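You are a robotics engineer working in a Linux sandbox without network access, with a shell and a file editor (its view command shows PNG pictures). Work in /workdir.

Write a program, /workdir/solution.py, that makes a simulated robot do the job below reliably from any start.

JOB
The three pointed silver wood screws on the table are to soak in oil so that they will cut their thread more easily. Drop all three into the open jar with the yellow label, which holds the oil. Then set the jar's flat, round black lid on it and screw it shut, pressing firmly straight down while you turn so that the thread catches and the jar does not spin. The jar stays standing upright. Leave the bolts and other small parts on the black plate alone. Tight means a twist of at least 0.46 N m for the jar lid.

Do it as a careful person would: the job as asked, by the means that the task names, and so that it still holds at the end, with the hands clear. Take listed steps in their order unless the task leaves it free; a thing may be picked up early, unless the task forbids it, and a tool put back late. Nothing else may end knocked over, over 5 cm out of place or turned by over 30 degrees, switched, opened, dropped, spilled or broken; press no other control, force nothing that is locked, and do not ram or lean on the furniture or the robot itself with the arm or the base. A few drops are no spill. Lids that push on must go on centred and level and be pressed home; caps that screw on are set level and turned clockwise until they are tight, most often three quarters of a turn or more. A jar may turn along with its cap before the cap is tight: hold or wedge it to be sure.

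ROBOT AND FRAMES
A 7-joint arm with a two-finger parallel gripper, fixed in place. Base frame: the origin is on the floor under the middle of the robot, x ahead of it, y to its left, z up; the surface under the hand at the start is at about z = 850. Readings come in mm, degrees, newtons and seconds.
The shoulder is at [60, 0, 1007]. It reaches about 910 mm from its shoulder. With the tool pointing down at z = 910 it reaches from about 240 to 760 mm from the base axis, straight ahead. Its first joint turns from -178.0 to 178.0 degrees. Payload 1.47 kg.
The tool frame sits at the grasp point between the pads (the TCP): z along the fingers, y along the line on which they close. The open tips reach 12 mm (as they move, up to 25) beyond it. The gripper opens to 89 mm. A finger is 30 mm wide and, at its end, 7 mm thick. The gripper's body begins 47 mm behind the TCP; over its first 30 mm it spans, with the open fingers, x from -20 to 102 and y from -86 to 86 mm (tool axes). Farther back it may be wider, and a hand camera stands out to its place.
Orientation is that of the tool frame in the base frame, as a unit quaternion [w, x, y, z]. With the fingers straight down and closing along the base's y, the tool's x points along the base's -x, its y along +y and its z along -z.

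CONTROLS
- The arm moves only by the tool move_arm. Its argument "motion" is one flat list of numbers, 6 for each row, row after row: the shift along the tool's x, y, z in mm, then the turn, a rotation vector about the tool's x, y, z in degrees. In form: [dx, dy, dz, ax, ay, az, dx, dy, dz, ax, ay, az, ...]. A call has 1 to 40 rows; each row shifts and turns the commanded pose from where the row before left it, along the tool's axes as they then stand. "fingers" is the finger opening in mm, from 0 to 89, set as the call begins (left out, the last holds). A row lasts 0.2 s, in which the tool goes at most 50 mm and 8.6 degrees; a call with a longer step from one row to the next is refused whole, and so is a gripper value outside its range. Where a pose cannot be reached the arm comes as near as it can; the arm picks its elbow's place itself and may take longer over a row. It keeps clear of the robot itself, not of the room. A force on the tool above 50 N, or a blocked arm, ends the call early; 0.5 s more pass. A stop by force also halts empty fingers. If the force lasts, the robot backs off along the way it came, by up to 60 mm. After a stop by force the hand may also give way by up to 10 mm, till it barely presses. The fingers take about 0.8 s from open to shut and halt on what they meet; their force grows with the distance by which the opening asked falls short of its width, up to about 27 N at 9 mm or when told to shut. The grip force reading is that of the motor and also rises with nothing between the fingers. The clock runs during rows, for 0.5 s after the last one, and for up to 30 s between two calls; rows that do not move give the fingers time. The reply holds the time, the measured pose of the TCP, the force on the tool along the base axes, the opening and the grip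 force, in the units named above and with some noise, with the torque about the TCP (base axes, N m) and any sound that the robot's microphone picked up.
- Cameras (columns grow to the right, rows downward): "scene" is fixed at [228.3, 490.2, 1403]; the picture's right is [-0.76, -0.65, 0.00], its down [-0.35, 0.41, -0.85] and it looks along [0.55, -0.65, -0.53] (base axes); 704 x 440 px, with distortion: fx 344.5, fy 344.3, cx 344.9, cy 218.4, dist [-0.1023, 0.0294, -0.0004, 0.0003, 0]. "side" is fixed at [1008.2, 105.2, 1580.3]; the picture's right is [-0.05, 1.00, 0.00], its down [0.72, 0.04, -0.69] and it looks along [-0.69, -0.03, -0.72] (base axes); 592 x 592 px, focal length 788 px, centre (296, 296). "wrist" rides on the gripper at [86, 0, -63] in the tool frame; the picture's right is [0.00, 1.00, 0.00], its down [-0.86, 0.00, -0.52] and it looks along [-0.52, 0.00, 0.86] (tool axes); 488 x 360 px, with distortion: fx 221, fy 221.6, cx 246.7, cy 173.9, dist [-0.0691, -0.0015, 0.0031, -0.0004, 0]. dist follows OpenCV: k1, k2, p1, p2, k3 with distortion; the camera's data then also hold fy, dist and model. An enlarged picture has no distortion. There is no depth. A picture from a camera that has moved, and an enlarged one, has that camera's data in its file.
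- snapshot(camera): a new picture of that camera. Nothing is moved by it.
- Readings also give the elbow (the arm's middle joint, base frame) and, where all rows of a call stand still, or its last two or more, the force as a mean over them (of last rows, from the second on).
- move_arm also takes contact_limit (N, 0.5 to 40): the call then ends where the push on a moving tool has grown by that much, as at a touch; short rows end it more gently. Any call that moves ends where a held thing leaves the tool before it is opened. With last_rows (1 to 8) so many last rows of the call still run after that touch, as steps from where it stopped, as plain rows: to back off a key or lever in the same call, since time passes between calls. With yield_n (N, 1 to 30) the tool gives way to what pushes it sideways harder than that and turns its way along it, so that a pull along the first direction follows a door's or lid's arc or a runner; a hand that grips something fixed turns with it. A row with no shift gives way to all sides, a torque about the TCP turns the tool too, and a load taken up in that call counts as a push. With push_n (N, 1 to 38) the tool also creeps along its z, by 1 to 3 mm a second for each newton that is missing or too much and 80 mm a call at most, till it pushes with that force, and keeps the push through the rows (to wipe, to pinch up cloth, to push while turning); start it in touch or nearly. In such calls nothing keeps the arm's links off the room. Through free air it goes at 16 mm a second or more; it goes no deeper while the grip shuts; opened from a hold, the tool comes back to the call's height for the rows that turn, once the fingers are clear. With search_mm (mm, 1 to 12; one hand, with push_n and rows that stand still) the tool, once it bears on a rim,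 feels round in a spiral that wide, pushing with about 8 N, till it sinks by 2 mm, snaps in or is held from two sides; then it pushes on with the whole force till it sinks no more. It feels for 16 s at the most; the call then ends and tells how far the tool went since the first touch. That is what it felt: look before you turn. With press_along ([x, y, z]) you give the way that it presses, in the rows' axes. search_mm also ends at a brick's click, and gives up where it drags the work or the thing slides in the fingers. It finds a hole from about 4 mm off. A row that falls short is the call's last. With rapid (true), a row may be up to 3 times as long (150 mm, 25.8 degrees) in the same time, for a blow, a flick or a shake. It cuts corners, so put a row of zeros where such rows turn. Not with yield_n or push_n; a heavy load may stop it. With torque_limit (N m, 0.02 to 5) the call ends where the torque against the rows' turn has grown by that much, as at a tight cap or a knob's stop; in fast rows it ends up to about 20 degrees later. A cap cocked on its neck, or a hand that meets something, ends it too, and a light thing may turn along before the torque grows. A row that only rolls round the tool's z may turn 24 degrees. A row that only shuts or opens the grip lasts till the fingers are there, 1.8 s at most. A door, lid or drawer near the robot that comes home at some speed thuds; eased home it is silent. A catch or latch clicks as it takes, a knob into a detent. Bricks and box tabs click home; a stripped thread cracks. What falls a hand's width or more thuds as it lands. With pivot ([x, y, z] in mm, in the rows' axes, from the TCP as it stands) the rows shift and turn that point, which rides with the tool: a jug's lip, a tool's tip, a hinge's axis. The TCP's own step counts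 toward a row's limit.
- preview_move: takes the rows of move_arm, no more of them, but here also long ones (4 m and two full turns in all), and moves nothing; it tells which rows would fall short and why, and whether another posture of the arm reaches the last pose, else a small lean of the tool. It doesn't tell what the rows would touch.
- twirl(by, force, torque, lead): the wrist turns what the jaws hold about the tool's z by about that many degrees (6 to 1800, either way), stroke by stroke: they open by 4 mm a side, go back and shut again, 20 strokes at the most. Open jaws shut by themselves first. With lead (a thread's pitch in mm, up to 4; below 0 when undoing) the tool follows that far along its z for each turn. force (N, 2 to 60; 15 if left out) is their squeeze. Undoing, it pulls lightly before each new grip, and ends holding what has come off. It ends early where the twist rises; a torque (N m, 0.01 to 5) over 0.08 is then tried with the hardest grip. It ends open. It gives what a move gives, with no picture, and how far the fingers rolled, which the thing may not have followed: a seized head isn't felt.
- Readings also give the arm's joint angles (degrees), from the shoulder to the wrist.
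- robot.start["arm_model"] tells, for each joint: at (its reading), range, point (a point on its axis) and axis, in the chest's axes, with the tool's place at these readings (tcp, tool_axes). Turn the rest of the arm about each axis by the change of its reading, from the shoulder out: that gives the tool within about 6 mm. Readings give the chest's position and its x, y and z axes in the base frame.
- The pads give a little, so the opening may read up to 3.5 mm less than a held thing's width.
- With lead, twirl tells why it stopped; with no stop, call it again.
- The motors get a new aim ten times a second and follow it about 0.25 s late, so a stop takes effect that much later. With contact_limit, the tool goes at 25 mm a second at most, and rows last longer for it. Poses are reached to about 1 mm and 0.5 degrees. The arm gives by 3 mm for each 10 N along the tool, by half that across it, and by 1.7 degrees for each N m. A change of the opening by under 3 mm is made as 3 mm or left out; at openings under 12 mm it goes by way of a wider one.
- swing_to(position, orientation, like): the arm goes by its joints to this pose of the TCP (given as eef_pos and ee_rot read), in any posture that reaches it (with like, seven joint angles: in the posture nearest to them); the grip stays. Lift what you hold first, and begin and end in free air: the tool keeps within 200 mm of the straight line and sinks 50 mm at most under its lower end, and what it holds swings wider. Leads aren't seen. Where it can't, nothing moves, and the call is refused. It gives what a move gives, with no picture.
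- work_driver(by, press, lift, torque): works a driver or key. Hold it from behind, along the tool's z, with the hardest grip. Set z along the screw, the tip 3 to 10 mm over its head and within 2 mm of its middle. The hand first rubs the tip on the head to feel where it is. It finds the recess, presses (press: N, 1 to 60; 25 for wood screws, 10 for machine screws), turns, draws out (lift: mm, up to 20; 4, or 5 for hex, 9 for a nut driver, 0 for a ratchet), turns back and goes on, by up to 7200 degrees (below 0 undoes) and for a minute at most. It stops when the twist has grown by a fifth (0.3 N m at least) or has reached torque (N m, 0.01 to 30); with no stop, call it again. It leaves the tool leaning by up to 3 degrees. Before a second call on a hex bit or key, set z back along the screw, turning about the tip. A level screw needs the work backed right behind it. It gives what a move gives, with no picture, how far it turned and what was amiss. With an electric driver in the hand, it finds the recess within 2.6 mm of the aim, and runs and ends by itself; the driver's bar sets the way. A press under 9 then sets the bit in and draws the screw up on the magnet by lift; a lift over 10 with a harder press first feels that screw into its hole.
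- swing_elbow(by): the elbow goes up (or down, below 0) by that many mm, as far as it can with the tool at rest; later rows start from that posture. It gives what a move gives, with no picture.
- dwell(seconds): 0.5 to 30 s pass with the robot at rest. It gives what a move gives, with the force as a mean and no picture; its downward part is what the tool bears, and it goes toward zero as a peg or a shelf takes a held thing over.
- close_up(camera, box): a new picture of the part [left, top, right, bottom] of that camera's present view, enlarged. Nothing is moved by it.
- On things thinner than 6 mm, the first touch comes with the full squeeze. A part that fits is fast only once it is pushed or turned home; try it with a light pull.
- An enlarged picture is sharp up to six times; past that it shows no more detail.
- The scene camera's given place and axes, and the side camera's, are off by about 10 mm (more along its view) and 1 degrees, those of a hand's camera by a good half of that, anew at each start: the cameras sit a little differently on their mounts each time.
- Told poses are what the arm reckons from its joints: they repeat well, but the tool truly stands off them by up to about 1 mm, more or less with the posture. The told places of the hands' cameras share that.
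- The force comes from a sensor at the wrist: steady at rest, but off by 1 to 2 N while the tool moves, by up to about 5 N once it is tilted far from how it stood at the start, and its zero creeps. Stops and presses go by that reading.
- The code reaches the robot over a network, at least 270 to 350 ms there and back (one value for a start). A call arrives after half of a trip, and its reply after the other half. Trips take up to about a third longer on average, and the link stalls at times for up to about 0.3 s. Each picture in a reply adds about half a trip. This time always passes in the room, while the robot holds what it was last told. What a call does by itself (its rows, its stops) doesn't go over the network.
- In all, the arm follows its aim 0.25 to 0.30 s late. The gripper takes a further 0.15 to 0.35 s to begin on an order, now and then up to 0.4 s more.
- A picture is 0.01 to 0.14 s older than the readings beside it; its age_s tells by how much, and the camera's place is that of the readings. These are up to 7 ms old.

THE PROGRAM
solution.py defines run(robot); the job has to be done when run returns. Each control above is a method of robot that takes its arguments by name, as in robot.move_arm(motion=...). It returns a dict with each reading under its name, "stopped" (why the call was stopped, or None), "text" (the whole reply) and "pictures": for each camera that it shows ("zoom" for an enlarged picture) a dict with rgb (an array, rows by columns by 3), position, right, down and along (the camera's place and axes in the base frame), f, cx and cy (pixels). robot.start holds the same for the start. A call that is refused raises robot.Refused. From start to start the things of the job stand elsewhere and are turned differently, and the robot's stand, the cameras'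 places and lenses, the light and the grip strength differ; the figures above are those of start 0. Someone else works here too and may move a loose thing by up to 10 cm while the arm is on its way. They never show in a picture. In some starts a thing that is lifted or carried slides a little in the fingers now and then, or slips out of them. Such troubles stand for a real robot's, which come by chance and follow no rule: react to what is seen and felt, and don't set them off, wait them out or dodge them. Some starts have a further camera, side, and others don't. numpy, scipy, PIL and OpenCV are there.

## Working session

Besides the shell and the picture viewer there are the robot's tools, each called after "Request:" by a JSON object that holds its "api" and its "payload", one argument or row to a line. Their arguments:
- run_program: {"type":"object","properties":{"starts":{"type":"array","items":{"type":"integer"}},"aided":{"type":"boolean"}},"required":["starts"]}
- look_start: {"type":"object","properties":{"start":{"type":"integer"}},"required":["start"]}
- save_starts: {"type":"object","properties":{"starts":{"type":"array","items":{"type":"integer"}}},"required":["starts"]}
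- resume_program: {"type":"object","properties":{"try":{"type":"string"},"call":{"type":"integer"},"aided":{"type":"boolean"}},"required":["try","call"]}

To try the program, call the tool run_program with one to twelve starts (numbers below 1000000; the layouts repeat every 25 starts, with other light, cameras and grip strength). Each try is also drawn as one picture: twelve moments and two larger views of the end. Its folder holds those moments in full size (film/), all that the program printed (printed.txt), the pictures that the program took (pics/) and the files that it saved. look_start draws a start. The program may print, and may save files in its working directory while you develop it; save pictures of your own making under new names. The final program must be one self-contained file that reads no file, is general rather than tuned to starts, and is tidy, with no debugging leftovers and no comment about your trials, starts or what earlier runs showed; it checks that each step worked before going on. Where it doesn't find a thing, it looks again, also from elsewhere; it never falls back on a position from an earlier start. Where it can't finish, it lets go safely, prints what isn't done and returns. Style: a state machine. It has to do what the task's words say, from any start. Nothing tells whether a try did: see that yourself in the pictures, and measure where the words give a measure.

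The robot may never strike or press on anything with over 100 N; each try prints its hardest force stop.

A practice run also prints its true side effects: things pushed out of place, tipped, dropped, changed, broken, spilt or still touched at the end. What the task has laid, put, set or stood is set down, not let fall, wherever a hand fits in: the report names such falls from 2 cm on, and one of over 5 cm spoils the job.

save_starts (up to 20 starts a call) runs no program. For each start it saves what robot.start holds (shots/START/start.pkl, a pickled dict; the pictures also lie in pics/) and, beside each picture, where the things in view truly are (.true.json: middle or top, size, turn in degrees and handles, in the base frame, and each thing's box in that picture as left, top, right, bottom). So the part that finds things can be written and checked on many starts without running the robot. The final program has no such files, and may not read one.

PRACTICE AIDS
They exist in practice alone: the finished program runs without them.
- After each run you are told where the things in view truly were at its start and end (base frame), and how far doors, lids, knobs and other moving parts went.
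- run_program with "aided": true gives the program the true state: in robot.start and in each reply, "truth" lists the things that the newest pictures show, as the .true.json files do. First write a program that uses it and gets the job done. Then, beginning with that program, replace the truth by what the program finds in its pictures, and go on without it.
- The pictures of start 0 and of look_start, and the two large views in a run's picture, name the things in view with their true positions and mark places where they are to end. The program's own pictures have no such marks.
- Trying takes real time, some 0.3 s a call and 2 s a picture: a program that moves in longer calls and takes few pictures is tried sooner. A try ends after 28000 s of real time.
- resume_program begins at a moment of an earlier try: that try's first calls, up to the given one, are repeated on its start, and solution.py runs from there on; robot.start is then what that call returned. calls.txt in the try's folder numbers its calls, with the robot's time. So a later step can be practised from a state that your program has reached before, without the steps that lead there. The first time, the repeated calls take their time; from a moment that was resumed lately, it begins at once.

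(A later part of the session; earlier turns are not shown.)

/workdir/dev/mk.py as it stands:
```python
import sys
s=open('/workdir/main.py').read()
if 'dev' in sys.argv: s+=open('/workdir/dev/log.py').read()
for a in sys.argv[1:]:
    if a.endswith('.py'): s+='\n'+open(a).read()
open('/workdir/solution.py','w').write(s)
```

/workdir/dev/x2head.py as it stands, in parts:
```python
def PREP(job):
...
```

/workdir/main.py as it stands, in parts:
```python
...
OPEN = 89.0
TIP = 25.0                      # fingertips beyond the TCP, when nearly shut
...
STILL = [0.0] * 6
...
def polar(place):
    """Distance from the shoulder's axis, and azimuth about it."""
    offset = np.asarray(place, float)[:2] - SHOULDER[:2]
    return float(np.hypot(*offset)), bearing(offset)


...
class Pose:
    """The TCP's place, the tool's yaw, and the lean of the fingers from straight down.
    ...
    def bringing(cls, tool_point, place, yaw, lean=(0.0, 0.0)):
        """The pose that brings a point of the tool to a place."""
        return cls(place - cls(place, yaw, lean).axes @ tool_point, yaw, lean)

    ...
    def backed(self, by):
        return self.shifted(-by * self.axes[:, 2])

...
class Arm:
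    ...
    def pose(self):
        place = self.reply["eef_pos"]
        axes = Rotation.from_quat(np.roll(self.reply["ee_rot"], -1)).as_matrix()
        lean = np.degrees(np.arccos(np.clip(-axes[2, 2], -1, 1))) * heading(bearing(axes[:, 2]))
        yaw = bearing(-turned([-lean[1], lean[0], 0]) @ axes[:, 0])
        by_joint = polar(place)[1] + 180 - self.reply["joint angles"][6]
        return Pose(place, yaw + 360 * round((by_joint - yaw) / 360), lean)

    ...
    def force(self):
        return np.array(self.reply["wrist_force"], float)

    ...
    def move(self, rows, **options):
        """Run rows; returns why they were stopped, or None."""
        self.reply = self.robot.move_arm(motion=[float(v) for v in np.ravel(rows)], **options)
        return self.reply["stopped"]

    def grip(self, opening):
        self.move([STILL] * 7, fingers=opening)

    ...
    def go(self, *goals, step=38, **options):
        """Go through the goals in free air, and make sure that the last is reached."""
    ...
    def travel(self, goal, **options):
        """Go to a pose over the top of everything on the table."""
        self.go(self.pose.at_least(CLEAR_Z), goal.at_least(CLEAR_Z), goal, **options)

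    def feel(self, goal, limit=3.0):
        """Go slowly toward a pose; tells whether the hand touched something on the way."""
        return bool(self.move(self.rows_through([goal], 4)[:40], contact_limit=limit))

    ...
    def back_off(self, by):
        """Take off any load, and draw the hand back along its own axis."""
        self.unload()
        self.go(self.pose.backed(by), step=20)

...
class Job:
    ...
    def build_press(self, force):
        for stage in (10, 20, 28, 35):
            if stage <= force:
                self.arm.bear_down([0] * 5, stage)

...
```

Request:
{"api": "resume_program", "payload": {
  "try": "029_start0",
  "call": 194,
  "aided": true
}}

```text
start 0: the program ran to its end; ended at 435 s after 67 calls; force stops 0; side effects: none; picture: runs/036_start0/film.png
truly, at the start (base frame, mm): wood screw middle [618.0, -42.0, 854.0], turned -128.0 degrees; ink jar middle [604.0, 194.0, 895.0], turned 85.0 degrees; wood screw middle [448.0, 118.0, 854.0], turned 28.0 degrees; wood screw middle [612.0, 78.0, 854.0], turned -138.0 degrees; jar lid middle [368.0, 127.0, 857.0], turned -45.0 degrees
truly, at the end (base frame, mm): wood screw middle [598.0, 191.0, 857.0], turned 103.0 degrees; ink jar middle [604.0, 189.0, 895.0], turned -73.0 degrees; wood screw middle [612.0, 194.0, 857.0], turned -80.0 degrees; wood screw middle [622.0, 183.0, 857.0], turned -89.0 degrees; jar lid middle [604.0, 189.0, 936.0], turned -98.0 degrees; cloth tape roll middle [757.0, 170.0, 874.0], turned -45.0 degrees; short tape strip middle [478.0, 295.0, 855.0], its own corners [[432.0, 327.0, 851.0], [505.0, 247.0, 866.0], [523.0, 263.0, 863.0], [450.0, 343.0, 852.0]], 100% lying open; short tape strip middle [508.0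, 324.0, 852.0], its own corners [[456.0, 347.0, 852.0], [545.0, 283.0, 860.0], [559.0, 302.0, 857.0], [470.0, 366.0, 852.0]], 100% lying open; cardboard spacer middle [727.0, 37.0, 852.0], turned -37.0 degrees; ink spatula middle [590.0, 421.0, 857.0], turned 127.0 degrees; release paper middle [424.0, 333.0, 859.0], its own corners [[254.0, 375.0, 863.0], [478.0, 172.0, 893.0], [595.0, 291.0, 862.0], [372.0, 494.0, 887.0]], 100% lying open; long tape strip middle [391.0, 300.0, 857.0], its own corners [[273.0, 377.0, 860.0], [476.0, 192.0, 883.0], [509.0, 225.0, 874.0], [306.0, 411.0, 864.0]], 100% lying open; cardboard spacer middle [769.0, -2.0, 852.0], turned -20.0 degrees; cardboard spacer middle [687.0, -51.0, 852.0], turned -51.0 degrees; short tape strip middle [410.0, 416.0, 856.0], its own corners [[364.0, 447.0, 868.0], [438.0, 368.0, 851.0], [456.0, 385.0, 851.0], [382.0, 462.0, 871.0]], 100% lying open; short tape strip middle [380.0, 387.0, 854.0], its own corners [[329.0, 411.0, 861.0], [416.0, 344.0, 852.0], [430.0, 363.0, 851.0], [345.0, 429.0, 865.0]], 100% lying open
[-9.5, 24.8, 39.5, 77.3, -15.7, 83.3, 9.6]
(-133.0, 85.0, [603.0, 194.0])
top 945.2
(-18.0, 81.0, [602.0, 192.0])
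top 942.6
[-22.5, 31.8, 55.1, 88.4, -26.7, 73.8, -147.1]
[2, 8, 8]  F [1.0, -1.3, 41.7] T 0.37 yaw 345 (-24.0, 61.0, [605.0, 195.0]) 
[2, 8, 8]  F [-0.8, -1.6, 44.0] T 0.41 yaw 327 (-24.0, 43.0, [605.0, 195.0]) 
[2, 8, 8]  F [0.0, 0.0, 43.3] T 0.39 yaw 309 (-24.0, 27.0, [607.0, 196.0]) 
[2, 8, 8]  F [0.6, 0.0, 43.1] T 0.4 yaw 291 (-25.0, 11.0, [608.0, 195.0]) 
[2, 8, 8]  F [-1.0, -0.6, 43.5] T 0.42 yaw 273 (-25.0, -6.0, [609.0, 195.0]) 
[2, 8, 8]  F [-0.2, -0.3, 43.9] T 0.4 yaw 255 (-25.0, -23.0, [609.0, 194.0]) 
[2, 8, 8]  F [0.8, -0.5, 43.8] T 0.42 yaw 237 (-25.0, -39.0, [610.0, 193.0]) 
[2, 8, 8]  F [1.0, -0.8, 43.2] T 0.35 yaw 219 (-25.0, -56.0, [610.0, 192.0]) 
[2, 8, 8]  F [-0.3, -1.1, 44.9] T 0.41 yaw 201 (-25.0, -73.0, [610.0, 192.0]) 
[-0.8, 23.6, 24.8, 88.5, -10.0, 70.3, 4.3]
```

```bash
cd /workdir; ls runs | tail -4; grep -n "class Job" main.py; cat dev/x2head.py
```

```text
033_start0
034_start0
035_start0
036_start0
567:class Job:
def PREP(job):
    arm=job.arm; r=job.robot
    def rel():
        o=r.snapshot(camera='wrist'); d={t['name']:t for t in o['truth']}
        if 'jar lid' not in d or 'ink jar' not in d: return None
        return (d['jar lid']['yaw']-d['ink jar']['yaw']+180)%360-180,d['ink jar']['yaw'],d['ink jar']['centre'][:2]
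    job.eye.error=np.array([3.54,3.16,-2.69,-0.41,-0.53,-0.17])
    job.jar=np.array([605.,186.]); job.lid_top=LID_HOME
    def bd(turns,force,show=True,**k):
        s=arm.bear_down(turns,force,**k)
        if show: print(turns,k or '','F',arm.force.tolist(),'T',arm.twist,'yaw %.0f'%arm.pose.yaw,rel(),s or '')
    def press(F):
        job.touch_lid(); job.build_press(F)
        for _ in range(12):
            if arm.force[2]>F-2: break
            bd([1,1],F,False)
    return arm,bd,press,rel
```

```bash
cd /workdir; grep -l "work_driver\|twirl" runs/*/solution.py; for r in $(grep -l "work_driver\|twirl" runs/*/solution.py); do d=$(dirname $r); echo == $d; sed -n '/^def run/,$p' $r | grep -n -B6 -A2 "work_driver\|twirl" | cut -c1-220; grep -i -A2 "work_driver\|twirl\|Refused" $d/printed.txt | cut -c1-420 | head -20; done; cat dev/lib0.py
```

```text
runs/009_start0/solution.py
== runs/009_start0
6-    a.call('move_arm',motion=[0]*6,fingers=89,show=False)
7-    a.go([604,194,1000],down(0),show=False)
8-    a.go([604,194,1000],down(150),fingers=44,show=False)
9-    a.go([604,194,1000],down(300),show=False)
10-    a.go([604,194,973],down(300),step=5,contact_limit=3)
11-    try:
12:        o=a.call('work_driver',by=90,press=58,lift=0,torque=0.6,show=False); print(o['text']); see()
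13-    except robot.Refused as e: print('refused',e)
import numpy as np, pickle, time
from scipy.spatial.transform import Rotation as Rot
def qR(q): return Rot.from_quat([q[1],q[2],q[3],q[0]]).as_matrix()
def Rq(R):
    x,y,z,w=Rot.from_matrix(R).as_quat(); return [float(w),float(x),float(y),float(z)]
def rv(v): return Rot.from_rotvec(np.radians(v)).as_matrix()
R0=np.diag([-1.,1,-1])
def down(yaw,pitch=0): return rv([0,0,yaw])@R0@rv([0,pitch,0])
class A:
    def __init__(s,robot): s.r=robot; s.last=robot.start; s.truth={}
    @property
    def p(s): return np.array(s.last['eef_pos'],float)
    @property
    def R(s): return qR(s.last['ee_rot'])
    def call(s,name,show=True,**k):
        t=time.time(); o=getattr(s.r,name)(**k)
        if 'eef_pos' in o: s.last=o
        if show: print('##',name,{a:(b if a!='motion' else len(b)//6) for a,b in k.items()},'real %.1f'%(time.time()-t),list(o.get('pictures',{}).keys()),'\n',o['text'])
        return o
    def rows(s,p,R,step=40,astep=8):
        p0,Ra=s.p,s.R
        w=Rot.from_matrix(Ra.T@R).as_rotvec(degrees=True)
        n=int(max(1,np.ceil(np.linalg.norm(p-p0)/step),np.ceil(np.linalg.norm(w)/astep)))
        out=[];Rc=Ra
        for i in range(n):
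            out+=list(Rc.T@(p-p0)/n)+list(w/n); Rc=Rc@rv(w/n)
        return [float(x) for x in out]
    def go(s,p,R,step=40,show=True,**k):
        return s.call('move_arm',show=show,motion=s.rows(np.array(p,float),R,step),**k)
    def look(s,target,dist,yaw,pitch=-31.3,show=False):
        R=down(yaw,pitch); al=R@np.array([-0.52,0,0.854])
        p=np.array(target)-al*dist-R@np.array([86,0,-63.])
        return s.go(p,R,show=show)
def brief(o):
    return ' '.join(f"{k}={o[k]}" for k in ('time','eef_pos','wrist_force','ft_torque','gripper_width','gripper_force') if k in o)+' '+' | '.join(l for l in o['text'].split('\n') if not l.startswith(('time','eef_pos','ee_rot','wrist_force','ft_torque','gripper_','chest','elbow')))
_call=A.call
def call(s,name,show=True,**k):
    o=_call(s,name,show=False,**k)
    if show: print('##',name,{a:(b if a!='motion' else len(b)//6) for a,b in k.items()},brief(o))
    return o
A.call=call
def brief(o):
    ex=' | '.join(l[:170] for l in o['text'].split('\n') if not l.startswith(('time','eef_pos','ee_rot','wrist_force','ft_torque','gripper_','chest','elbow','joint angles')))
    ex=ex.replace("joints allow a turn about the tool's z of","allow").replace('; the commanded pose now lies on the row\'s line, as far along as the tool got','')
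    if 'eef_pos' not in o: return ex
    R=qR(o['ee_rot']); yaw=np.degrees(np.arctan2(-R[1,0],-R[0,0]))
    return f"t={o['time']} p={o['eef_pos']} yaw={yaw:.1f} F={o['wrist_force']} T={o['ft_torque']} w={o['gripper_width']} {ex}"
def tr(o): return ' ; '.join(f"{t['name']} {t['centre']} yaw {t['yaw']} tilt {t['tilt']}" for t in o['truth'] if t['name'] in ('ink jar','jar lid'))
_brief=brief
def brief(o):
    b=_brief(o)
    if 'eef_pos' in o:
        z=qR(o['ee_rot'])[:,2]; b=b.replace(' F=',' lean=%s F='%np.round(np.degrees(z[:2]),1).tolist())
    import re
    return re.sub(r'\|? ?allow: \[.*?\]','',b).replace('mean force','mF')
```

```bash
cd /workdir; cut -c1-300 runs/009_start0/printed.txt | tail -8; for i in 007 008 010 011 012 013 014 015 016 019 020 023; do echo "== $i"; sed -n '/^def run/,$p' runs/${i}_start0/solution.py | grep -v "^ *def rel\|snapshot\|return np" | cut -c1-170 | head -9; done 2>/dev/null | head -120
```

```text
gripper_force: 0.1
joint angles: [-119.7, -30.2, 126.7, 87.9, 25.0, 74.6, -115.9]
elbow: [183.1, 131.0, 1244.2]
chest position: [-0.1, 0.1, 1007.0]
chest axes: [[1.0, 0.0, 0.0], [0.0, 1.0, 0.0], [0.0, 0.0, 1.0]]
turned: 0.0
stopped: shut, and nothing is held
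      ink jar [604.0, 194.0, 895.0] yaw 29.0 tilt 0 ; jar lid [604.0, 194.0, 936.0] yaw -65.0 tilt 0
== 007
def run(robot):
    a=A(robot)
    def see(): 
        o=a.call('close_up',show=False,camera='side',box=[340,380,490,550]); print('     ',tr(o))
    a.call('move_arm',motion=[0,0,-4,0,0,0],show=False)
    a.call('move_arm',motion=[0]*6,fingers=89,show=False)
    a.go([604,194,1000],down(0),show=False)
    a.go([604,194,1000],down(150),fingers=48,show=False)
    a.go([604,194,1000],down(300),show=False)
== 008
def run(robot):
    a=A(robot)
    def see(): 
        o=a.call('close_up',show=False,camera='side',box=[340,380,490,550]); print('     ',tr(o))
    a.call('move_arm',motion=[0,0,-4,0,0,0],show=False)
    a.call('move_arm',motion=[0]*6,fingers=89,show=False)
    a.go([604,194,1000],down(0),show=False)
    a.go([604,194,1000],down(150),fingers=44,show=False)
    a.go([604,194,1000],down(300),show=False)
== 010
def run(robot):
    a=A(robot)
    def see(): 
        o=a.call('close_up',show=False,camera='side',box=[340,380,490,550]); print('     ',tr(o))
    a.call('move_arm',motion=[0,0,-4,0,0,0],show=False)
    a.call('move_arm',motion=[0]*6,fingers=89,show=False)
    a.go([604,194,1000],down(0),show=False)
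    a.go([604,194,1000],down(150),fingers=44,show=False)
    a.go([604,194,1000],down(300),show=False)
== 011
def run(robot):
    a=A(robot); seen={}
    for az,r in ((-40,560),(-10,600),(20,600),(45,600),(70,560),(90,500)):
        u=np.array([np.cos(np.radians(az)),np.sin(np.radians(az))])
        a.go([*(u*r+[60,0]),1080],down(az),show=False)
        for t in o['truth']: seen[(t['name'],tuple(t['centre']))]=t
    with open('things.txt','w') as f:
        for k,t in sorted(seen.items()): print(t['name'],t['centre'],t.get('size'),t.get('yaw'),file=f)
== 012
def run(robot):
    a=A(robot)
    def see(): 
    a.call('move_arm',motion=[0,0,-4,0,0,0],show=False)
    a.go([604,194,1030],down(0),step=15,show=False); a.call('dwell',seconds=2)
    for xy,yaw in (((230,564),190),((687,-51),110)):
        a.go([500,300,1030],down(yaw),show=False,step=25)
        a.go([*xy,1030],down(yaw),show=False,step=25)
        a.go([*xy,965],down(yaw),step=15,show=False)
== 013
def run(robot):
    a=A(robot)
    def see(): 
    a.call('move_arm',motion=[0,0,-4,0,0,0],show=False)
    a.go([604,194,1030],down(0),step=15,show=False)
    for xy,yaw in (((230,564),150),((687,-51),100)):
        a.go([500,300,1030],down(100),show=False,step=25)
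        a.go([*xy,1030],down(yaw),show=False,step=25)
        a.go([*xy,965],down(yaw),step=15,show=False)
== 014
def run(robot):
    a=A(robot)
        return d['ink jar']['centre'][:2],(d['jar lid']['yaw']-d['ink jar']['yaw']+180)%360-180
    a.call('move_arm',motion=[0,0,-4,0,0,0],show=False)
    a.call('move_arm',motion=[0]*6,fingers=89,show=False)
    a.go([604,194,1000],down(0),show=False)
    a.go([604,194,1000],down(150),fingers=28,show=False)
    a.go([604,194,1000],down(300),show=False)
    a.go([604,194,960],down(300),step=5,contact_limit=3,show=False)
== 015
def run(robot):
    a=A(robot)
        return d['ink jar']['centre'][:2],(d['jar lid']['yaw']-d['ink jar']['yaw']+180)%360-180
    a.call('move_arm',motion=[0,0,-4,0,0,0],show=False)
    a.call('move_arm',motion=[0]*6,fingers=89,show=False)
    a.go([604,194,1000],down(0),show=False)
    a.go([604,194,1000],down(150),fingers=22,show=False)
    a.go([604,194,1000],down(300),show=False)
    a.go([604,194,960],down(300),step=5,contact_limit=3,show=False)
== 016
def run(robot):
    a=A(robot); a.go_=a.go
    def jar():
    a.call('move_arm',motion=[0,0,-4,0,0,0],show=False)
    a.call('move_arm',motion=[0]*6,fingers=89,show=False)
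    a.go([604,194,1000],down(0),show=False)
    a.go([604,194,1000],down(150),fingers=20,show=False)
    for e,sp in (((0,0),5),((0,0),1.5),((0,0),20),((0,10),5),((12,0),5),((0,18),5)):
        lo,hi=0.2,0.44; log=[]
== 019
def run(robot):
    a=A(robot)
    g=lambda *x,**k:a.go(*x,show=False,**k)
    c=np.r_[rel()[0],0]; R=down(200)
    g(c+[0,0,985],R); g(c+[0,0,975],R); o=a.go(c+[0,0,964],R,step=4,contact_limit=3)
    a.call('move_arm',motion=[0]*42,push_n=36)
    a.call('move_arm',motion=[0,0,0,0,0,2.5]*8,push_n=38)
    for k in range(14):
        e=48.5-a.last['wrist_force'][2]
== 020
def run(robot):
    a=A(robot)
    g=lambda *x,**k:a.go(*x,show=False,**k)
    c=np.r_[rel()[0],0]; R=down(200)
    g(c+[0,0,985],R,fingers=0); g(c+[0,0,975],R); o=a.go(c+[0,0,964],R,step=4,contact_limit=3)
    a.call('move_arm',motion=[0]*42,push_n=36)
    for k in range(16):
        o=a.last; R=a.R
        F=np.array(o['wrist_force']); 
== 023
def run(robot):
    a=A(robot); print(brief(robot.start))
    c=np.r_[609,190,0]; 
    g=a.go
    a.call('move_arm',motion=[0,0,-35,0,0,0]+[0]*6)
    g(c+[0,0,990],down(150),fingers=0); R=down(300); g(c+[0,0,990],R); g(c+[0,0,975],R); o=g(c+[0,0,964],R,step=4,contact_limit=3)
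    a.call('move_arm',motion=[0]*42,push_n=36)
    a.call('move_arm',motion=[0]*12)
```

```bash
cd /workdir; cat > dev/x2.py <<'E'
def SETUP(job):
    arm,bd,press,rel=PREP(job); r=job.robot
    def show():
        o=arm.reply; print(o['time'],o['eef_pos'],'yaw %.0f'%arm.pose.yaw,o['wrist_force'],o['ft_torque'],o['gripper_width'],o['gripper_force'],rel(),[l for l in o['text'].split('\n') if not l.startswith(('time','eef_pos','ee_rot','wrist_force','ft_torque','gripper_','chest','elbow','joint'))])
    show()
    for k in range(2):
        arm.grip(OPEN); p=arm.pose; arm.go(Pose(p.place,polar(p.place)[1]+310)); arm.grip(0)
        arm.move([[0,0,0,0,0,10]]*14,push_n=14); show(); arm.move([[0,0,-4,0,0,0]])
    arm.grip(OPEN); p=arm.pose; arm.go(Pose([*rel()[2],955],polar(p.place)[1]+250)); arm.grip(0); show()
    for pr in (30,56):
        try:
            arm.reply=r.work_driver(by=45,press=pr,lift=0,torque=0.6); show()
        except r.Refused as e: print('refused',e)
    arm.grip(OPEN); arm.back_off(60)
E
python3 dev/mk.py dev dev/x2head.py dev/x2.py
```

```text
(no output)
```

Request:
{"api": "resume_program", "payload": {
  "try": "029_start0",
  "call": 194,
  "aided": true
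}}

```text
start 0: the program ran to its end; ended at 508 s after 27 calls; force stops 0; side effects: none; picture: runs/037_start0/film.png
truly, at the start (base frame, mm): wood screw middle [618.0, -42.0, 854.0], turned -128.0 degrees; ink jar middle [604.0, 194.0, 895.0], turned 85.0 degrees; wood screw middle [448.0, 118.0, 854.0], turned 28.0 degrees; wood screw middle [612.0, 78.0, 854.0], turned -138.0 degrees; jar lid middle [368.0, 127.0, 857.0], turned -45.0 degrees
truly, at the end (base frame, mm): ink jar middle [639.0, 204.0, 895.0], turned 67.0 degrees; jar lid middle [639.0, 204.0, 936.0], turned 51.0 degrees; cloth tape roll middle [757.0, 170.0, 874.0], turned -45.0 degrees; short tape strip middle [478.0, 295.0, 855.0], its own corners [[432.0, 327.0, 851.0], [505.0, 247.0, 866.0], [523.0, 263.0, 863.0], [450.0, 343.0, 852.0]], 100% lying open; short tape strip middle [508.0, 324.0, 852.0], its own corners [[456.0, 347.0, 852.0], [545.0, 283.0, 860.0], [559.0, 302.0, 857.0], [470.0, 366.0, 852.0]], 100% lying open; cardboard spacer middle [727.0, 37.0, 852.0], turned -37.0 degrees; ink spatula middle [590.0, 421.0, 857.0], turned 127.0 degrees; release paper middle [424.0, 333.0, 859.0], its own corners [[254.0, 375.0, 863.0], [478.0, 172.0, 893.0], [595.0, 291.0, 862.0], [372.0, 494.0, 887.0]], 100% lying open; long tape strip middle [391.0, 300.0, 857.0], its own corners [[273.0, 377.0, 860.0], [476.0, 192.0, 883.0], [509.0, 225.0, 874.0], [306.0, 411.0, 864.0]], 100% lying open; cardboard spacer middle [769.0, -2.0, 852.0], turned -20.0 degrees; cardboard spacer middle [687.0, -51.0, 852.0], turned -51.0 degrees; short tape strip middle [410.0, 416.0, 856.0], its own corners [[364.0, 447.0, 868.0], [438.0, 368.0, 851.0], [456.0, 385.0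, 851.0], [382.0, 462.0, 871.0]], 100% lying open; short tape strip middle [380.0, 387.0, 854.0], its own corners [[329.0, 411.0, 861.0], [416.0, 344.0, 852.0], [430.0, 363.0, 851.0], [345.0, 429.0, 865.0]], 100% lying open; cardboard spacer middle [730.0, -87.0, 852.0], turned -33.0 degrees; battery charger middle [924.0, 220.0, 879.0], turned -59.0 degrees; battery pack middle [873.0, 471.0, 874.0], turned -65.0 degrees
327.6 [604.5, 194.2, 953.4] yaw 199 [0.4, 0.4, 0.1] [0.07, -0.13, 0.02] 68.4 26.6 (-133.0, 85.0, [603.0, 194.0]) ["stopped in row 7: the force on the tool changed by as much as was asked; the commanded pose now lies on the row's line, as far along as the tool got"]
343.2 [606.2, 197.4, 952.5] yaw 190 [1.5, 1.4, 13.5] [-0.21, 0.01, 0.07] 68.4 26.2 (101.0, 71.0, [607.0, 197.0]) []
361.4 [607.5, 198.2, 951.0] yaw 190 [-0.4, -1.0, 13.4] [0.09, 0.13, 0.14] 67.7 26.5 (-17.0, 50.0, [607.0, 198.0]) []
375.0 [607.3, 198.9, 955.2] yaw 270 [0.4, 0.3, 0.2] [-0.05, 0.04, 0.01] 68.0 26.5 (-17.0, 50.0, [607.0, 198.0]) ['mean force: [0.23, 0.31, 0.3]']
438.6 [603.6, 198.7, 957.8] yaw 356 [-0.1, 0.0, -2.4] [0.02, 0.02, 0.01] 68.0 27.1 (-17.0, 137.0, [605.0, 206.0]) ['mean force: [0.33, -0.06, 1.2]', 'turned: 0.0', 'stopped: the bit has found no recess']
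502.2 [606.1, 196.9, 959.3] yaw 287 [-0.1, -0.2, -3.1] [0.03, 0.01, 0.0] 68.0 26.7 (-16.0, 67.0, [614.0, 199.0]) ['mean force: [0.12, -0.2, 0.87]', 'turned: 0.0', 'stopped: the bit has found no recess']
```

```bash
cd /workdir; cat > dev/x2.py <<'E'
def SETUP(job):
    arm,bd,press,rel=PREP(job); r=job.robot
    for e in (0,14,22):
        c=np.array(rel()[2]); yaw=polar(c)[1]+300
        piv=np.array([0,e,TIP]); g=Pose.bringing(piv,[*c,943],yaw)
        arm.travel(g.backed(20),fingers=0); arm.go(g.backed(12)); arm.feel(g.backed(-6)); job.build_press(36)
        c=(arm.pose.place+arm.pose.axes@piv)[:2]
        out=[]
        for k in range(9):
            p=arm.pose; ax=p.axes
            off=c-(p.place+ax@piv)[:2]
            shift=ax.T@[*(0.7*off),0] if e else ax.T@[*(0.12*arm.force[:2]),0]
            tilt=ax.T@(0.8*np.degrees(np.cross(ax[:,2],[0,0,-1])))
            rows=np.array([[0,0,0,0,0,t] for t in (2,8,8)],float); rows[0]+=[*shift,*tilt]
            s=arm.move(rows,push_n=36,pivot=piv.tolist())
            R=rel(); p=arm.pose; F=arm.force
            d=p.place[:2]-R[2]
            T=arm.twist+(d[0]*F[1]-d[1]*F[0])/1000
            print(e,'F',(p.axes.T@F).round(1),'Tz',arm.twist,'Taxis %.3f ratio %.4f'%(T,T/(F[2]+3.3)),R,s or '')
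        arm.back_off(40)
E
python3 dev/mk.py dev dev/x2head.py dev/x2.py
```

```text
(no output)
```

Request:
{"api": "resume_program", "payload": {
  "try": "029_start0",
  "call": 221,
  "aided": true
}}

```text
start 0: the program ran to its end; ended at 533 s after 97 calls; force stops 0; side effects: none; picture: runs/038_start0/film.png
truly, at the start (base frame, mm): wood screw middle [618.0, -42.0, 854.0], turned -128.0 degrees; ink jar middle [604.0, 194.0, 895.0], turned 85.0 degrees; wood screw middle [448.0, 118.0, 854.0], turned 28.0 degrees; wood screw middle [612.0, 78.0, 854.0], turned -138.0 degrees; jar lid middle [368.0, 127.0, 857.0], turned -45.0 degrees
truly, at the end (base frame, mm): wood screw middle [599.0, 175.0, 857.0], turned 130.0 degrees; ink jar middle [604.0, 177.0, 895.0], turned -48.0 degrees; wood screw middle [610.0, 185.0, 857.0], turned -53.0 degrees; wood screw middle [624.0, 181.0, 857.0], turned -63.0 degrees; jar lid middle [604.0, 177.0, 936.0], turned -71.0 degrees; cloth tape roll middle [757.0, 170.0, 874.0], turned -45.0 degrees; short tape strip middle [478.0, 295.0, 855.0], its own corners [[432.0, 327.0, 851.0], [505.0, 247.0, 866.0], [523.0, 263.0, 863.0], [450.0, 343.0, 852.0]], 100% lying open; short tape strip middle [508.0, 324.0, 852.0], its own corners [[456.0, 347.0, 852.0], [545.0, 283.0, 860.0], [559.0, 302.0, 857.0], [470.0, 366.0, 852.0]], 100% lying open; cardboard spacer middle [727.0, 37.0, 852.0], turned -37.0 degrees; ink spatula middle [590.0, 421.0, 857.0], turned 127.0 degrees; release paper middle [424.0, 333.0, 859.0], its own corners [[254.0, 375.0, 863.0], [478.0, 172.0, 893.0], [595.0, 291.0, 862.0], [372.0, 494.0, 887.0]], 100% lying open; long tape strip middle [391.0, 300.0,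 857.0], its own corners [[273.0, 377.0, 860.0], [476.0, 192.0, 883.0], [509.0, 225.0, 874.0], [306.0, 411.0, 864.0]], 100% lying open; cardboard spacer middle [769.0, -2.0, 852.0], turned -20.0 degrees; cardboard spacer middle [687.0, -51.0, 852.0], turned -51.0 degrees; short tape strip middle [410.0, 416.0, 856.0], its own corners [[364.0, 447.0, 868.0], [438.0, 368.0, 851.0], [456.0, 385.0, 851.0], [382.0, 462.0, 871.0]], 100% lying open; battery charger middle [924.0, 220.0, 879.0], turned -59.0 degrees
0 F [  0.6  -1.4 -35.1] Tz 0.3 Taxis 0.301 ratio 0.0078 (-22.0, 44.0, [605.0, 188.0]) 
0 F [ -0.3  -0.7 -37.1] Tz 0.37 Taxis 0.370 ratio 0.0092 (-22.0, 28.0, [605.0, 188.0]) 
0 F [ -0.3   1.1 -36.2] Tz 0.34 Taxis 0.340 ratio 0.0086 (-23.0, 13.0, [606.0, 188.0]) 
0 F [ -1.3  -0.6 -36.3] Tz 0.35 Taxis 0.350 ratio 0.0088 (-23.0, -4.0, [607.0, 188.0]) 
0 F [ -1.5   1.8 -36.3] Tz 0.35 Taxis 0.350 ratio 0.0088 (-23.0, -20.0, [607.0, 188.0]) 
0 F [  1.4  -0.1 -34.8] Tz 0.33 Taxis 0.331 ratio 0.0087 (-22.0, -36.0, [607.0, 189.0]) 
0 F [  1.1   0.7 -35.6] Tz 0.35 Taxis 0.351 ratio 0.0090 (-22.0, -52.0, [608.0, 189.0]) 
0 F [  0.9   0.3 -35.5] Tz 0.3 Taxis 0.301 ratio 0.0077 (-22.0, -68.0, [608.0, 188.0]) 
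0 F [ -0.7  -0.3 -34.7] Tz 0.35 Taxis 0.349 ratio 0.0092 (-22.0, -84.0, [609.0, 188.0]) 
14 F [ -2.4  -1.8 -35.2] Tz 0.34 Taxis 0.370 ratio 0.0096 (-23.0, -102.0, [608.0, 188.0]) 
14 F [ -3.7  -1.2 -36.2] Tz 0.3 Taxis 0.349 ratio 0.0088 (-23.0, -120.0, [607.0, 186.0]) 
14 F [ -3.   -1.8 -36.4] Tz 0.31 Taxis 0.347 ratio 0.0087 (-23.0, -138.0, [606.0, 187.0]) 
14 F [ -2.7  -1.7 -35.8] Tz 0.3 Taxis 0.336 ratio 0.0086 (-22.0, -156.0, [606.0, 187.0]) 
14 F [ -3.2  -1.  -35. ] Tz 0.28 Taxis 0.325 ratio 0.0085 (-22.0, -174.0, [607.0, 187.0]) 
14 F [ -3.6  -1.3 -36.3] Tz 0.3 Taxis 0.348 ratio 0.0088 (-22.0, 168.0, [607.0, 187.0]) 
14 F [ -3.4  -2.4 -34.6] Tz 0.31 Taxis 0.354 ratio 0.0093 (-22.0, 150.0, [607.0, 187.0]) 
14 F [ -3.   -0.4 -35.5] Tz 0.26 Taxis 0.301 ratio 0.0078 (-23.0, 133.0, [608.0, 186.0]) 
14 F [ -4.   -0.1 -36.1] Tz 0.27 Taxis 0.322 ratio 0.0082 (-23.0, 115.0, [609.0, 186.0]) 
22 F [ -3.9  -2.1 -35.6] Tz 0.2 Taxis 0.282 ratio 0.0072 (-23.0, 96.0, [610.0, 183.0]) 
22 F [ -4.2  -1.9 -35.6] Tz 0.22 Taxis 0.317 ratio 0.0082 (-23.0, 78.0, [609.0, 182.0]) 
22 F [ -4.4  -4.2 -36.2] Tz 0.25 Taxis 0.351 ratio 0.0089 (-23.0, 60.0, [607.0, 182.0]) 
22 F [ -5.2  -2.3 -36.5] Tz 0.19 Taxis 0.309 ratio 0.0078 (-23.0, 42.0, [607.0, 183.0]) 
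22 F [ -4.8  -3.  -35.9] Tz 0.21 Taxis 0.320 ratio 0.0082 (-22.0, 24.0, [607.0, 183.0]) 
22 F [ -3.1  -1.4 -35.8] Tz 0.23 Taxis 0.305 ratio 0.0078 (-22.0, 6.0, [607.0, 183.0]) 
22 F [ -4.8  -1.7 -35. ] Tz 0.16 Taxis 0.274 ratio 0.0072 (-23.0, -11.0, [606.0, 183.0]) 
22 F [ -5.1  -2.5 -34.4] Tz 0.2 Taxis 0.314 ratio 0.0083 (-23.0, -29.0, [607.0, 183.0]) 
22 F [ -4.1  -2.7 -35.6] Tz 0.22 Taxis 0.314 ratio 0.0081 (-23.0, -47.0, [607.0, 183.0])
```

```bash
cd /workdir; cat > dev/x2.py <<'E'
def SETUP(job):
    arm,bd,press,rel=PREP(job); r=job.robot
    arm.move([STILL]*5); print('zero',arm.reply['mean force'],[arm.move([STILL]) or arm.twist for _ in range(5)])
    press(46)
    def stroke(turns,F):
        ax=arm.pose.axes; f=np.array(arm.reply.get('mean force',arm.force))
        shift=ax.T@[*(0.12*f[:2]),0]; tilt=ax.T@(0.6*np.degrees(np.cross(ax[:,2],[0,0,-1])))
        shift[2]+=np.clip(0.3*(F-np.linalg.norm(f)),-1,0.8)
        rows=np.array([[0,0,0,0,0,t] for t in turns],float); rows[0]+=[*shift,*tilt]
        s=arm.move(rows); print(F,turns,arm.reply.get('mean force'),arm.force,arm.twist,'yaw %.0f'%arm.pose.yaw,rel(),s or ''); return s
    for F in (47.5,47.5,47.5,48.3,48.3,48.3,48.3,48.8,48.8,48.8,48.8,48.8,49.2,49.2,49.2,49.2,49.2):
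        if stroke([0,3,3,3,0,0,0],F): break
    arm.back_off(40)
    arm.move([STILL]*5); print('zero',arm.reply['mean force'],[arm.move([STILL]) or arm.twist for _ in range(5)])
E
python3 dev/mk.py dev dev/x2head.py dev/x2.py
```

```text
(no output)
```

Request:
{"api": "resume_program", "payload": {
  "try": "029_start0",
  "call": 221,
  "aided": true
}}

```text
start 0: the program ran to its end; ended at 492 s after 63 calls; force stops 1, the hardest at 51 N; side effects: none; picture: runs/039_start0/film.png
truly, at the start (base frame, mm): wood screw middle [618.0, -42.0, 854.0], turned -128.0 degrees; ink jar middle [604.0, 194.0, 895.0], turned 85.0 degrees; wood screw middle [448.0, 118.0, 854.0], turned 28.0 degrees; wood screw middle [612.0, 78.0, 854.0], turned -138.0 degrees; jar lid middle [368.0, 127.0, 857.0], turned -45.0 degrees
truly, at the end (base frame, mm): ink jar middle [612.0, 190.0, 895.0], turned -59.0 degrees; jar lid middle [612.0, 190.0, 936.0], turned -85.0 degrees; cloth tape roll middle [757.0, 170.0, 874.0], turned -45.0 degrees; short tape strip middle [478.0, 295.0, 855.0], its own corners [[432.0, 327.0, 851.0], [505.0, 247.0, 866.0], [523.0, 263.0, 863.0], [450.0, 343.0, 852.0]], 100% lying open; short tape strip middle [508.0, 324.0, 852.0], its own corners [[456.0, 347.0, 852.0], [545.0, 283.0, 860.0], [559.0, 302.0, 857.0], [470.0, 366.0, 852.0]], 100% lying open; cardboard spacer middle [727.0, 37.0, 852.0], turned -37.0 degrees; ink spatula middle [590.0, 421.0, 857.0], turned 127.0 degrees; release paper middle [424.0, 333.0, 859.0], its own corners [[254.0, 375.0, 863.0], [478.0, 172.0, 893.0], [595.0, 291.0, 862.0], [372.0, 494.0, 887.0]], 100% lying open; long tape strip middle [391.0, 300.0, 857.0], its own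 corners [[273.0, 377.0, 860.0], [476.0, 192.0, 883.0], [509.0, 225.0, 874.0], [306.0, 411.0, 864.0]], 100% lying open; cardboard spacer middle [769.0, -2.0, 852.0], turned -20.0 degrees; cardboard spacer middle [687.0, -51.0, 852.0], turned -51.0 degrees; cardboard spacer middle [730.0, -87.0, 852.0], turned -33.0 degrees; short tape strip middle [410.0, 416.0, 856.0], its own corners [[364.0, 447.0, 868.0], [438.0, 368.0, 851.0], [456.0, 385.0, 851.0], [382.0, 462.0, 871.0]], 100% lying open; short tape strip middle [380.0, 387.0, 854.0], its own corners [[329.0, 411.0, 861.0], [416.0, 344.0, 852.0], [430.0, 363.0, 851.0], [345.0, 429.0, 865.0]], 100% lying open; battery charger middle [924.0, 220.0, 879.0], turned -59.0 degrees; battery pack middle [873.0, 471.0, 874.0], turned -65.0 degrees
zero [0.35, -0.12, -0.05] [0.0, 0.0, 0.0, 0.0, 0.0]
top 942.8000000000001
47.5 [0, 3, 3, 3, 0, 0, 0] [0.73, 0.13, 46.27] [ 1.   0.3 46.3] 0.35 yaw 359 (-25.0, 42.0, [605.0, 189.0]) 
47.5 [0, 3, 3, 3, 0, 0, 0] [-1.06, -1.3, 47.29] [-1.4 -1.4 47.4] 0.36 yaw 350 (-26.0, 36.0, [605.0, 189.0]) 
47.5 [0, 3, 3, 3, 0, 0, 0] [-0.12, -0.32, 46.1] [-0.2 -0.1 46.2] 0.32 yaw 341 (-25.0, 31.0, [605.0, 189.0]) 
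48.3 [0, 3, 3, 3, 0, 0, 0] [-0.99, -0.53, 47.68] [-1.2 -0.4 47.5] 0.34 yaw 333 (-25.0, 23.0, [605.0, 190.0]) 
48.3 [0, 3, 3, 3, 0, 0, 0] [1.66, 0.85, 47.03] [ 1.7  0.8 47. ] 0.32 yaw 324 (-25.0, 15.0, [606.0, 191.0]) 
48.3 [0, 3, 3, 3, 0, 0, 0] [-0.69, -0.62, 47.9] [-1.4 -1.1 48.1] 0.33 yaw 314 (-26.0, 9.0, [607.0, 190.0]) 
48.3 [0, 3, 3, 3, 0, 0, 0] [0.0, 0.53, 47.66] [-0.2  0.7 47.7] 0.35 yaw 305 (-26.0, 3.0, [607.0, 191.0]) 
48.8 [0, 3, 3, 3, 0, 0, 0] [-0.23, 0.41, 48.89] [-0.3  0.3 48.8] 0.36 yaw 297 (-26.0, -4.0, [608.0, 191.0]) 
48.8 [0, 3, 3, 3, 0, 0, 0] [2.12, 0.5, 48.68] [ 2.3  0.6 48.7] 0.34 yaw 287 (-26.0, -12.0, [609.0, 191.0]) 
48.8 [0, 3, 3, 3, 0, 0, 0] [1.66, 0.42, 48.39] [ 1.6  0.3 48.4] 0.33 yaw 279 (-26.0, -20.0, [610.0, 191.0]) 
48.8 [0, 3, 3, 3, 0, 0, 0] [0.42, 0.19, 48.44] [-1.2 -0.9 48.6] 0.21 yaw 269 (-26.0, -28.0, [610.0, 191.0]) 
48.8 [0, 3, 3, 3, 0, 0, 0] [0.4, 0.72, 48.38] [ 0.5  0.9 48.4] 0.34 yaw 260 (-26.0, -36.0, [611.0, 191.0]) 
49.2 [0, 3, 3, 3, 0, 0, 0] [0.59, -0.1, 48.4] [ 0.6 -0.1 48.4] 0.38 yaw 251 (-26.0, -43.0, [611.0, 190.0]) 
49.2 [0, 3, 3, 3, 0, 0, 0] [-0.33, 0.36, 48.38] [-0.3  0.4 48.5] 0.36 yaw 243 (-26.0, -50.0, [611.0, 190.0]) 
49.2 [0, 3, 3, 3, 0, 0, 0] [-0.3, 0.39, 47.87] [-0.2  0.6 48.1] 0.37 yaw 233 (-27.0, -57.0, [612.0, 189.0]) 
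49.2 [0, 3, 3, 3, 0, 0, 0] None [-1.  -1.2  3.5] 0.0 yaw 231 (-26.0, -59.0, [612.0, 190.0]) stopped in row 4: the force on the tool passed its limit at 51 N (the readings are from after the stop); the commanded pose is now the measured one
zero [0.07, -0.04, -0.14] [0.0, 0.0, 0.0, 0.0, 0.0]
```

```bash
cd /workdir; cat > dev/x2.py <<'E'
def SETUP(job):
    arm,bd,press,rel=PREP(job); r=job.robot
    arm.travel(Pose([604,185,1010],polar([604,185])[1]+280))
    for lim in (0.02,0.03,0.045):
        res=[]
        for k in range(3):
            arm.move([STILL]*4); res.append(bool(arm.move([[0,0,0,0,0,2]]*10,torque_limit=lim)))
        print('air',lim,res)
    def hold(F,turn=0):
        ax=arm.pose.axes; f=np.array(arm.reply.get('mean force',arm.force))
        shift=ax.T@[*(0.12*f[:2]),0]; tilt=ax.T@(0.6*np.degrees(np.cross(ax[:,2],[0,0,-1])))
        shift[2]+=np.clip(0.3*(F-np.linalg.norm(f)),-1,0.8)
        arm.move([[*shift,*tilt],[0,0,0,0,0,turn],STILL,STILL,STILL,STILL])
    for rnd in range(3):
        press(46)
        for k in range(3): hold(48,5)
        for lim in (0.56,0.54,0.52,0.50,0.49,0.48,0.47,0.46,0.45):
            hold(48); t0=arm.twist; f=arm.force[2]
            s=arm.move([[0,0,0,0,0,2]]*8,torque_limit=lim-t0); print(lim,'from',t0,'F',f,arm.force[2],'T',arm.twist,rel(),(s or '')[:60])
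            if s: break
        arm.back_off(40)
E
python3 dev/mk.py dev dev/x2head.py dev/x2.py
```

```text
(no output)
```

Request:
{"api": "resume_program", "payload": {
  "try": "029_start0",
  "call": 221,
  "aided": true
}}

```text
start 0: the program ran to its end; ended at 650 s after 122 calls; force stops 0; side effects: none; picture: runs/040_start0/film.png
truly, at the start (base frame, mm): wood screw middle [618.0, -42.0, 854.0], turned -128.0 degrees; ink jar middle [604.0, 194.0, 895.0], turned 85.0 degrees; wood screw middle [448.0, 118.0, 854.0], turned 28.0 degrees; wood screw middle [612.0, 78.0, 854.0], turned -138.0 degrees; jar lid middle [368.0, 127.0, 857.0], turned -45.0 degrees
truly, at the end (base frame, mm): ink jar middle [620.0, 205.0, 895.0], turned -109.0 degrees; jar lid middle [620.0, 205.0, 936.0], turned -134.0 degrees; cloth tape roll middle [757.0, 170.0, 874.0], turned -45.0 degrees; short tape strip middle [508.0, 324.0, 852.0], its own corners [[456.0, 347.0, 852.0], [545.0, 283.0, 860.0], [559.0, 302.0, 857.0], [470.0, 366.0, 852.0]], 100% lying open; short tape strip middle [478.0, 295.0, 855.0], its own corners [[432.0, 327.0, 851.0], [505.0, 247.0, 866.0], [523.0, 263.0, 863.0], [450.0, 343.0, 852.0]], 100% lying open; cardboard spacer middle [727.0, 37.0, 852.0], turned -37.0 degrees; ink spatula middle [590.0, 421.0, 857.0], turned 127.0 degrees; release paper middle [424.0, 333.0, 859.0], its own corners [[254.0, 375.0, 863.0], [478.0, 172.0, 893.0], [595.0, 291.0, 862.0], [372.0, 494.0, 887.0]], 100% lying open; long tape strip middle [391.0, 300.0, 857.0], its own corners [[273.0, 377.0, 860.0], [476.0, 192.0, 883.0], [509.0, 225.0, 874.0], [306.0, 411.0, 864.0]], 100% lying open; cardboard spacer middle [769.0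, -2.0, 852.0], turned -20.0 degrees; cardboard spacer middle [687.0, -51.0, 852.0], turned -51.0 degrees; battery charger middle [924.0, 220.0, 879.0], turned -59.0 degrees; short tape strip middle [410.0, 416.0, 856.0], its own corners [[364.0, 447.0, 868.0], [438.0, 368.0, 851.0], [456.0, 385.0, 851.0], [382.0, 462.0, 871.0]], 100% lying open; short tape strip middle [380.0, 387.0, 854.0], its own corners [[329.0, 411.0, 861.0], [416.0, 344.0, 852.0], [430.0, 363.0, 851.0], [345.0, 429.0, 865.0]], 100% lying open; cardboard spacer middle [730.0, -87.0, 852.0], turned -33.0 degrees; battery pack middle [873.0, 471.0, 874.0], turned -65.0 degrees
air 0.02 [False, False, False]
air 0.03 [False, False, False]
air 0.045 [False, False, False]
top 942.6
0.56 from 0.13 F 47.1 47.9 T 0.43 (-25.0, 36.0, [605.0, 190.0]) 
0.54 from 0.12 F 46.2 47.8 T 0.4 (-26.0, 27.0, [606.0, 191.0]) 
0.52 from 0.13 F 47.9 47.8 T 0.43 (-26.0, 16.0, [608.0, 192.0]) 
0.5 from 0.15 F 47.7 47.4 T 0.42 (-25.0, 6.0, [609.0, 192.0]) 
0.49 from 0.14 F 47.7 47.8 T 0.41 (-26.0, -6.0, [611.0, 192.0]) 
0.48 from 0.14 F 47.9 3.6 T 0.01 (-25.0, -8.0, [612.0, 192.0]) stopped in row 3: the torque grew by the amount asked; the c
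top 942.5
0.56 from 0.17 F 47.9 47.6 T 0.46 (-26.0, -33.0, [612.0, 196.0]) 
0.54 from 0.18 F 47.4 47.2 T 0.43 (-26.0, -42.0, [613.0, 197.0]) 
0.52 from 0.14 F 47.0 47.2 T 0.44 (-26.0, -50.0, [614.0, 197.0]) 
0.5 from 0.18 F 47.2 47.3 T 0.43 (-26.0, -61.0, [616.0, 198.0]) 
0.49 from 0.16 F 46.7 3.6 T 0.01 (-26.0, -64.0, [616.0, 198.0]) stopped in row 4: the torque grew by the amount asked; the c
top 942.6
0.56 from 0.14 F 46.8 46.2 T 0.42 (-26.0, -91.0, [617.0, 202.0]) 
0.54 from 0.19 F 48.1 48.4 T 0.42 (-26.0, -99.0, [618.0, 204.0]) 
0.52 from 0.16 F 48.2 47.4 T 0.45 (-26.0, -107.0, [619.0, 204.0]) 
0.5 from 0.19 F 47.3 3.3 T 0.02 (-25.0, -109.0, [620.0, 205.0]) stopped in row 3: the torque grew by the amount asked; the c
```

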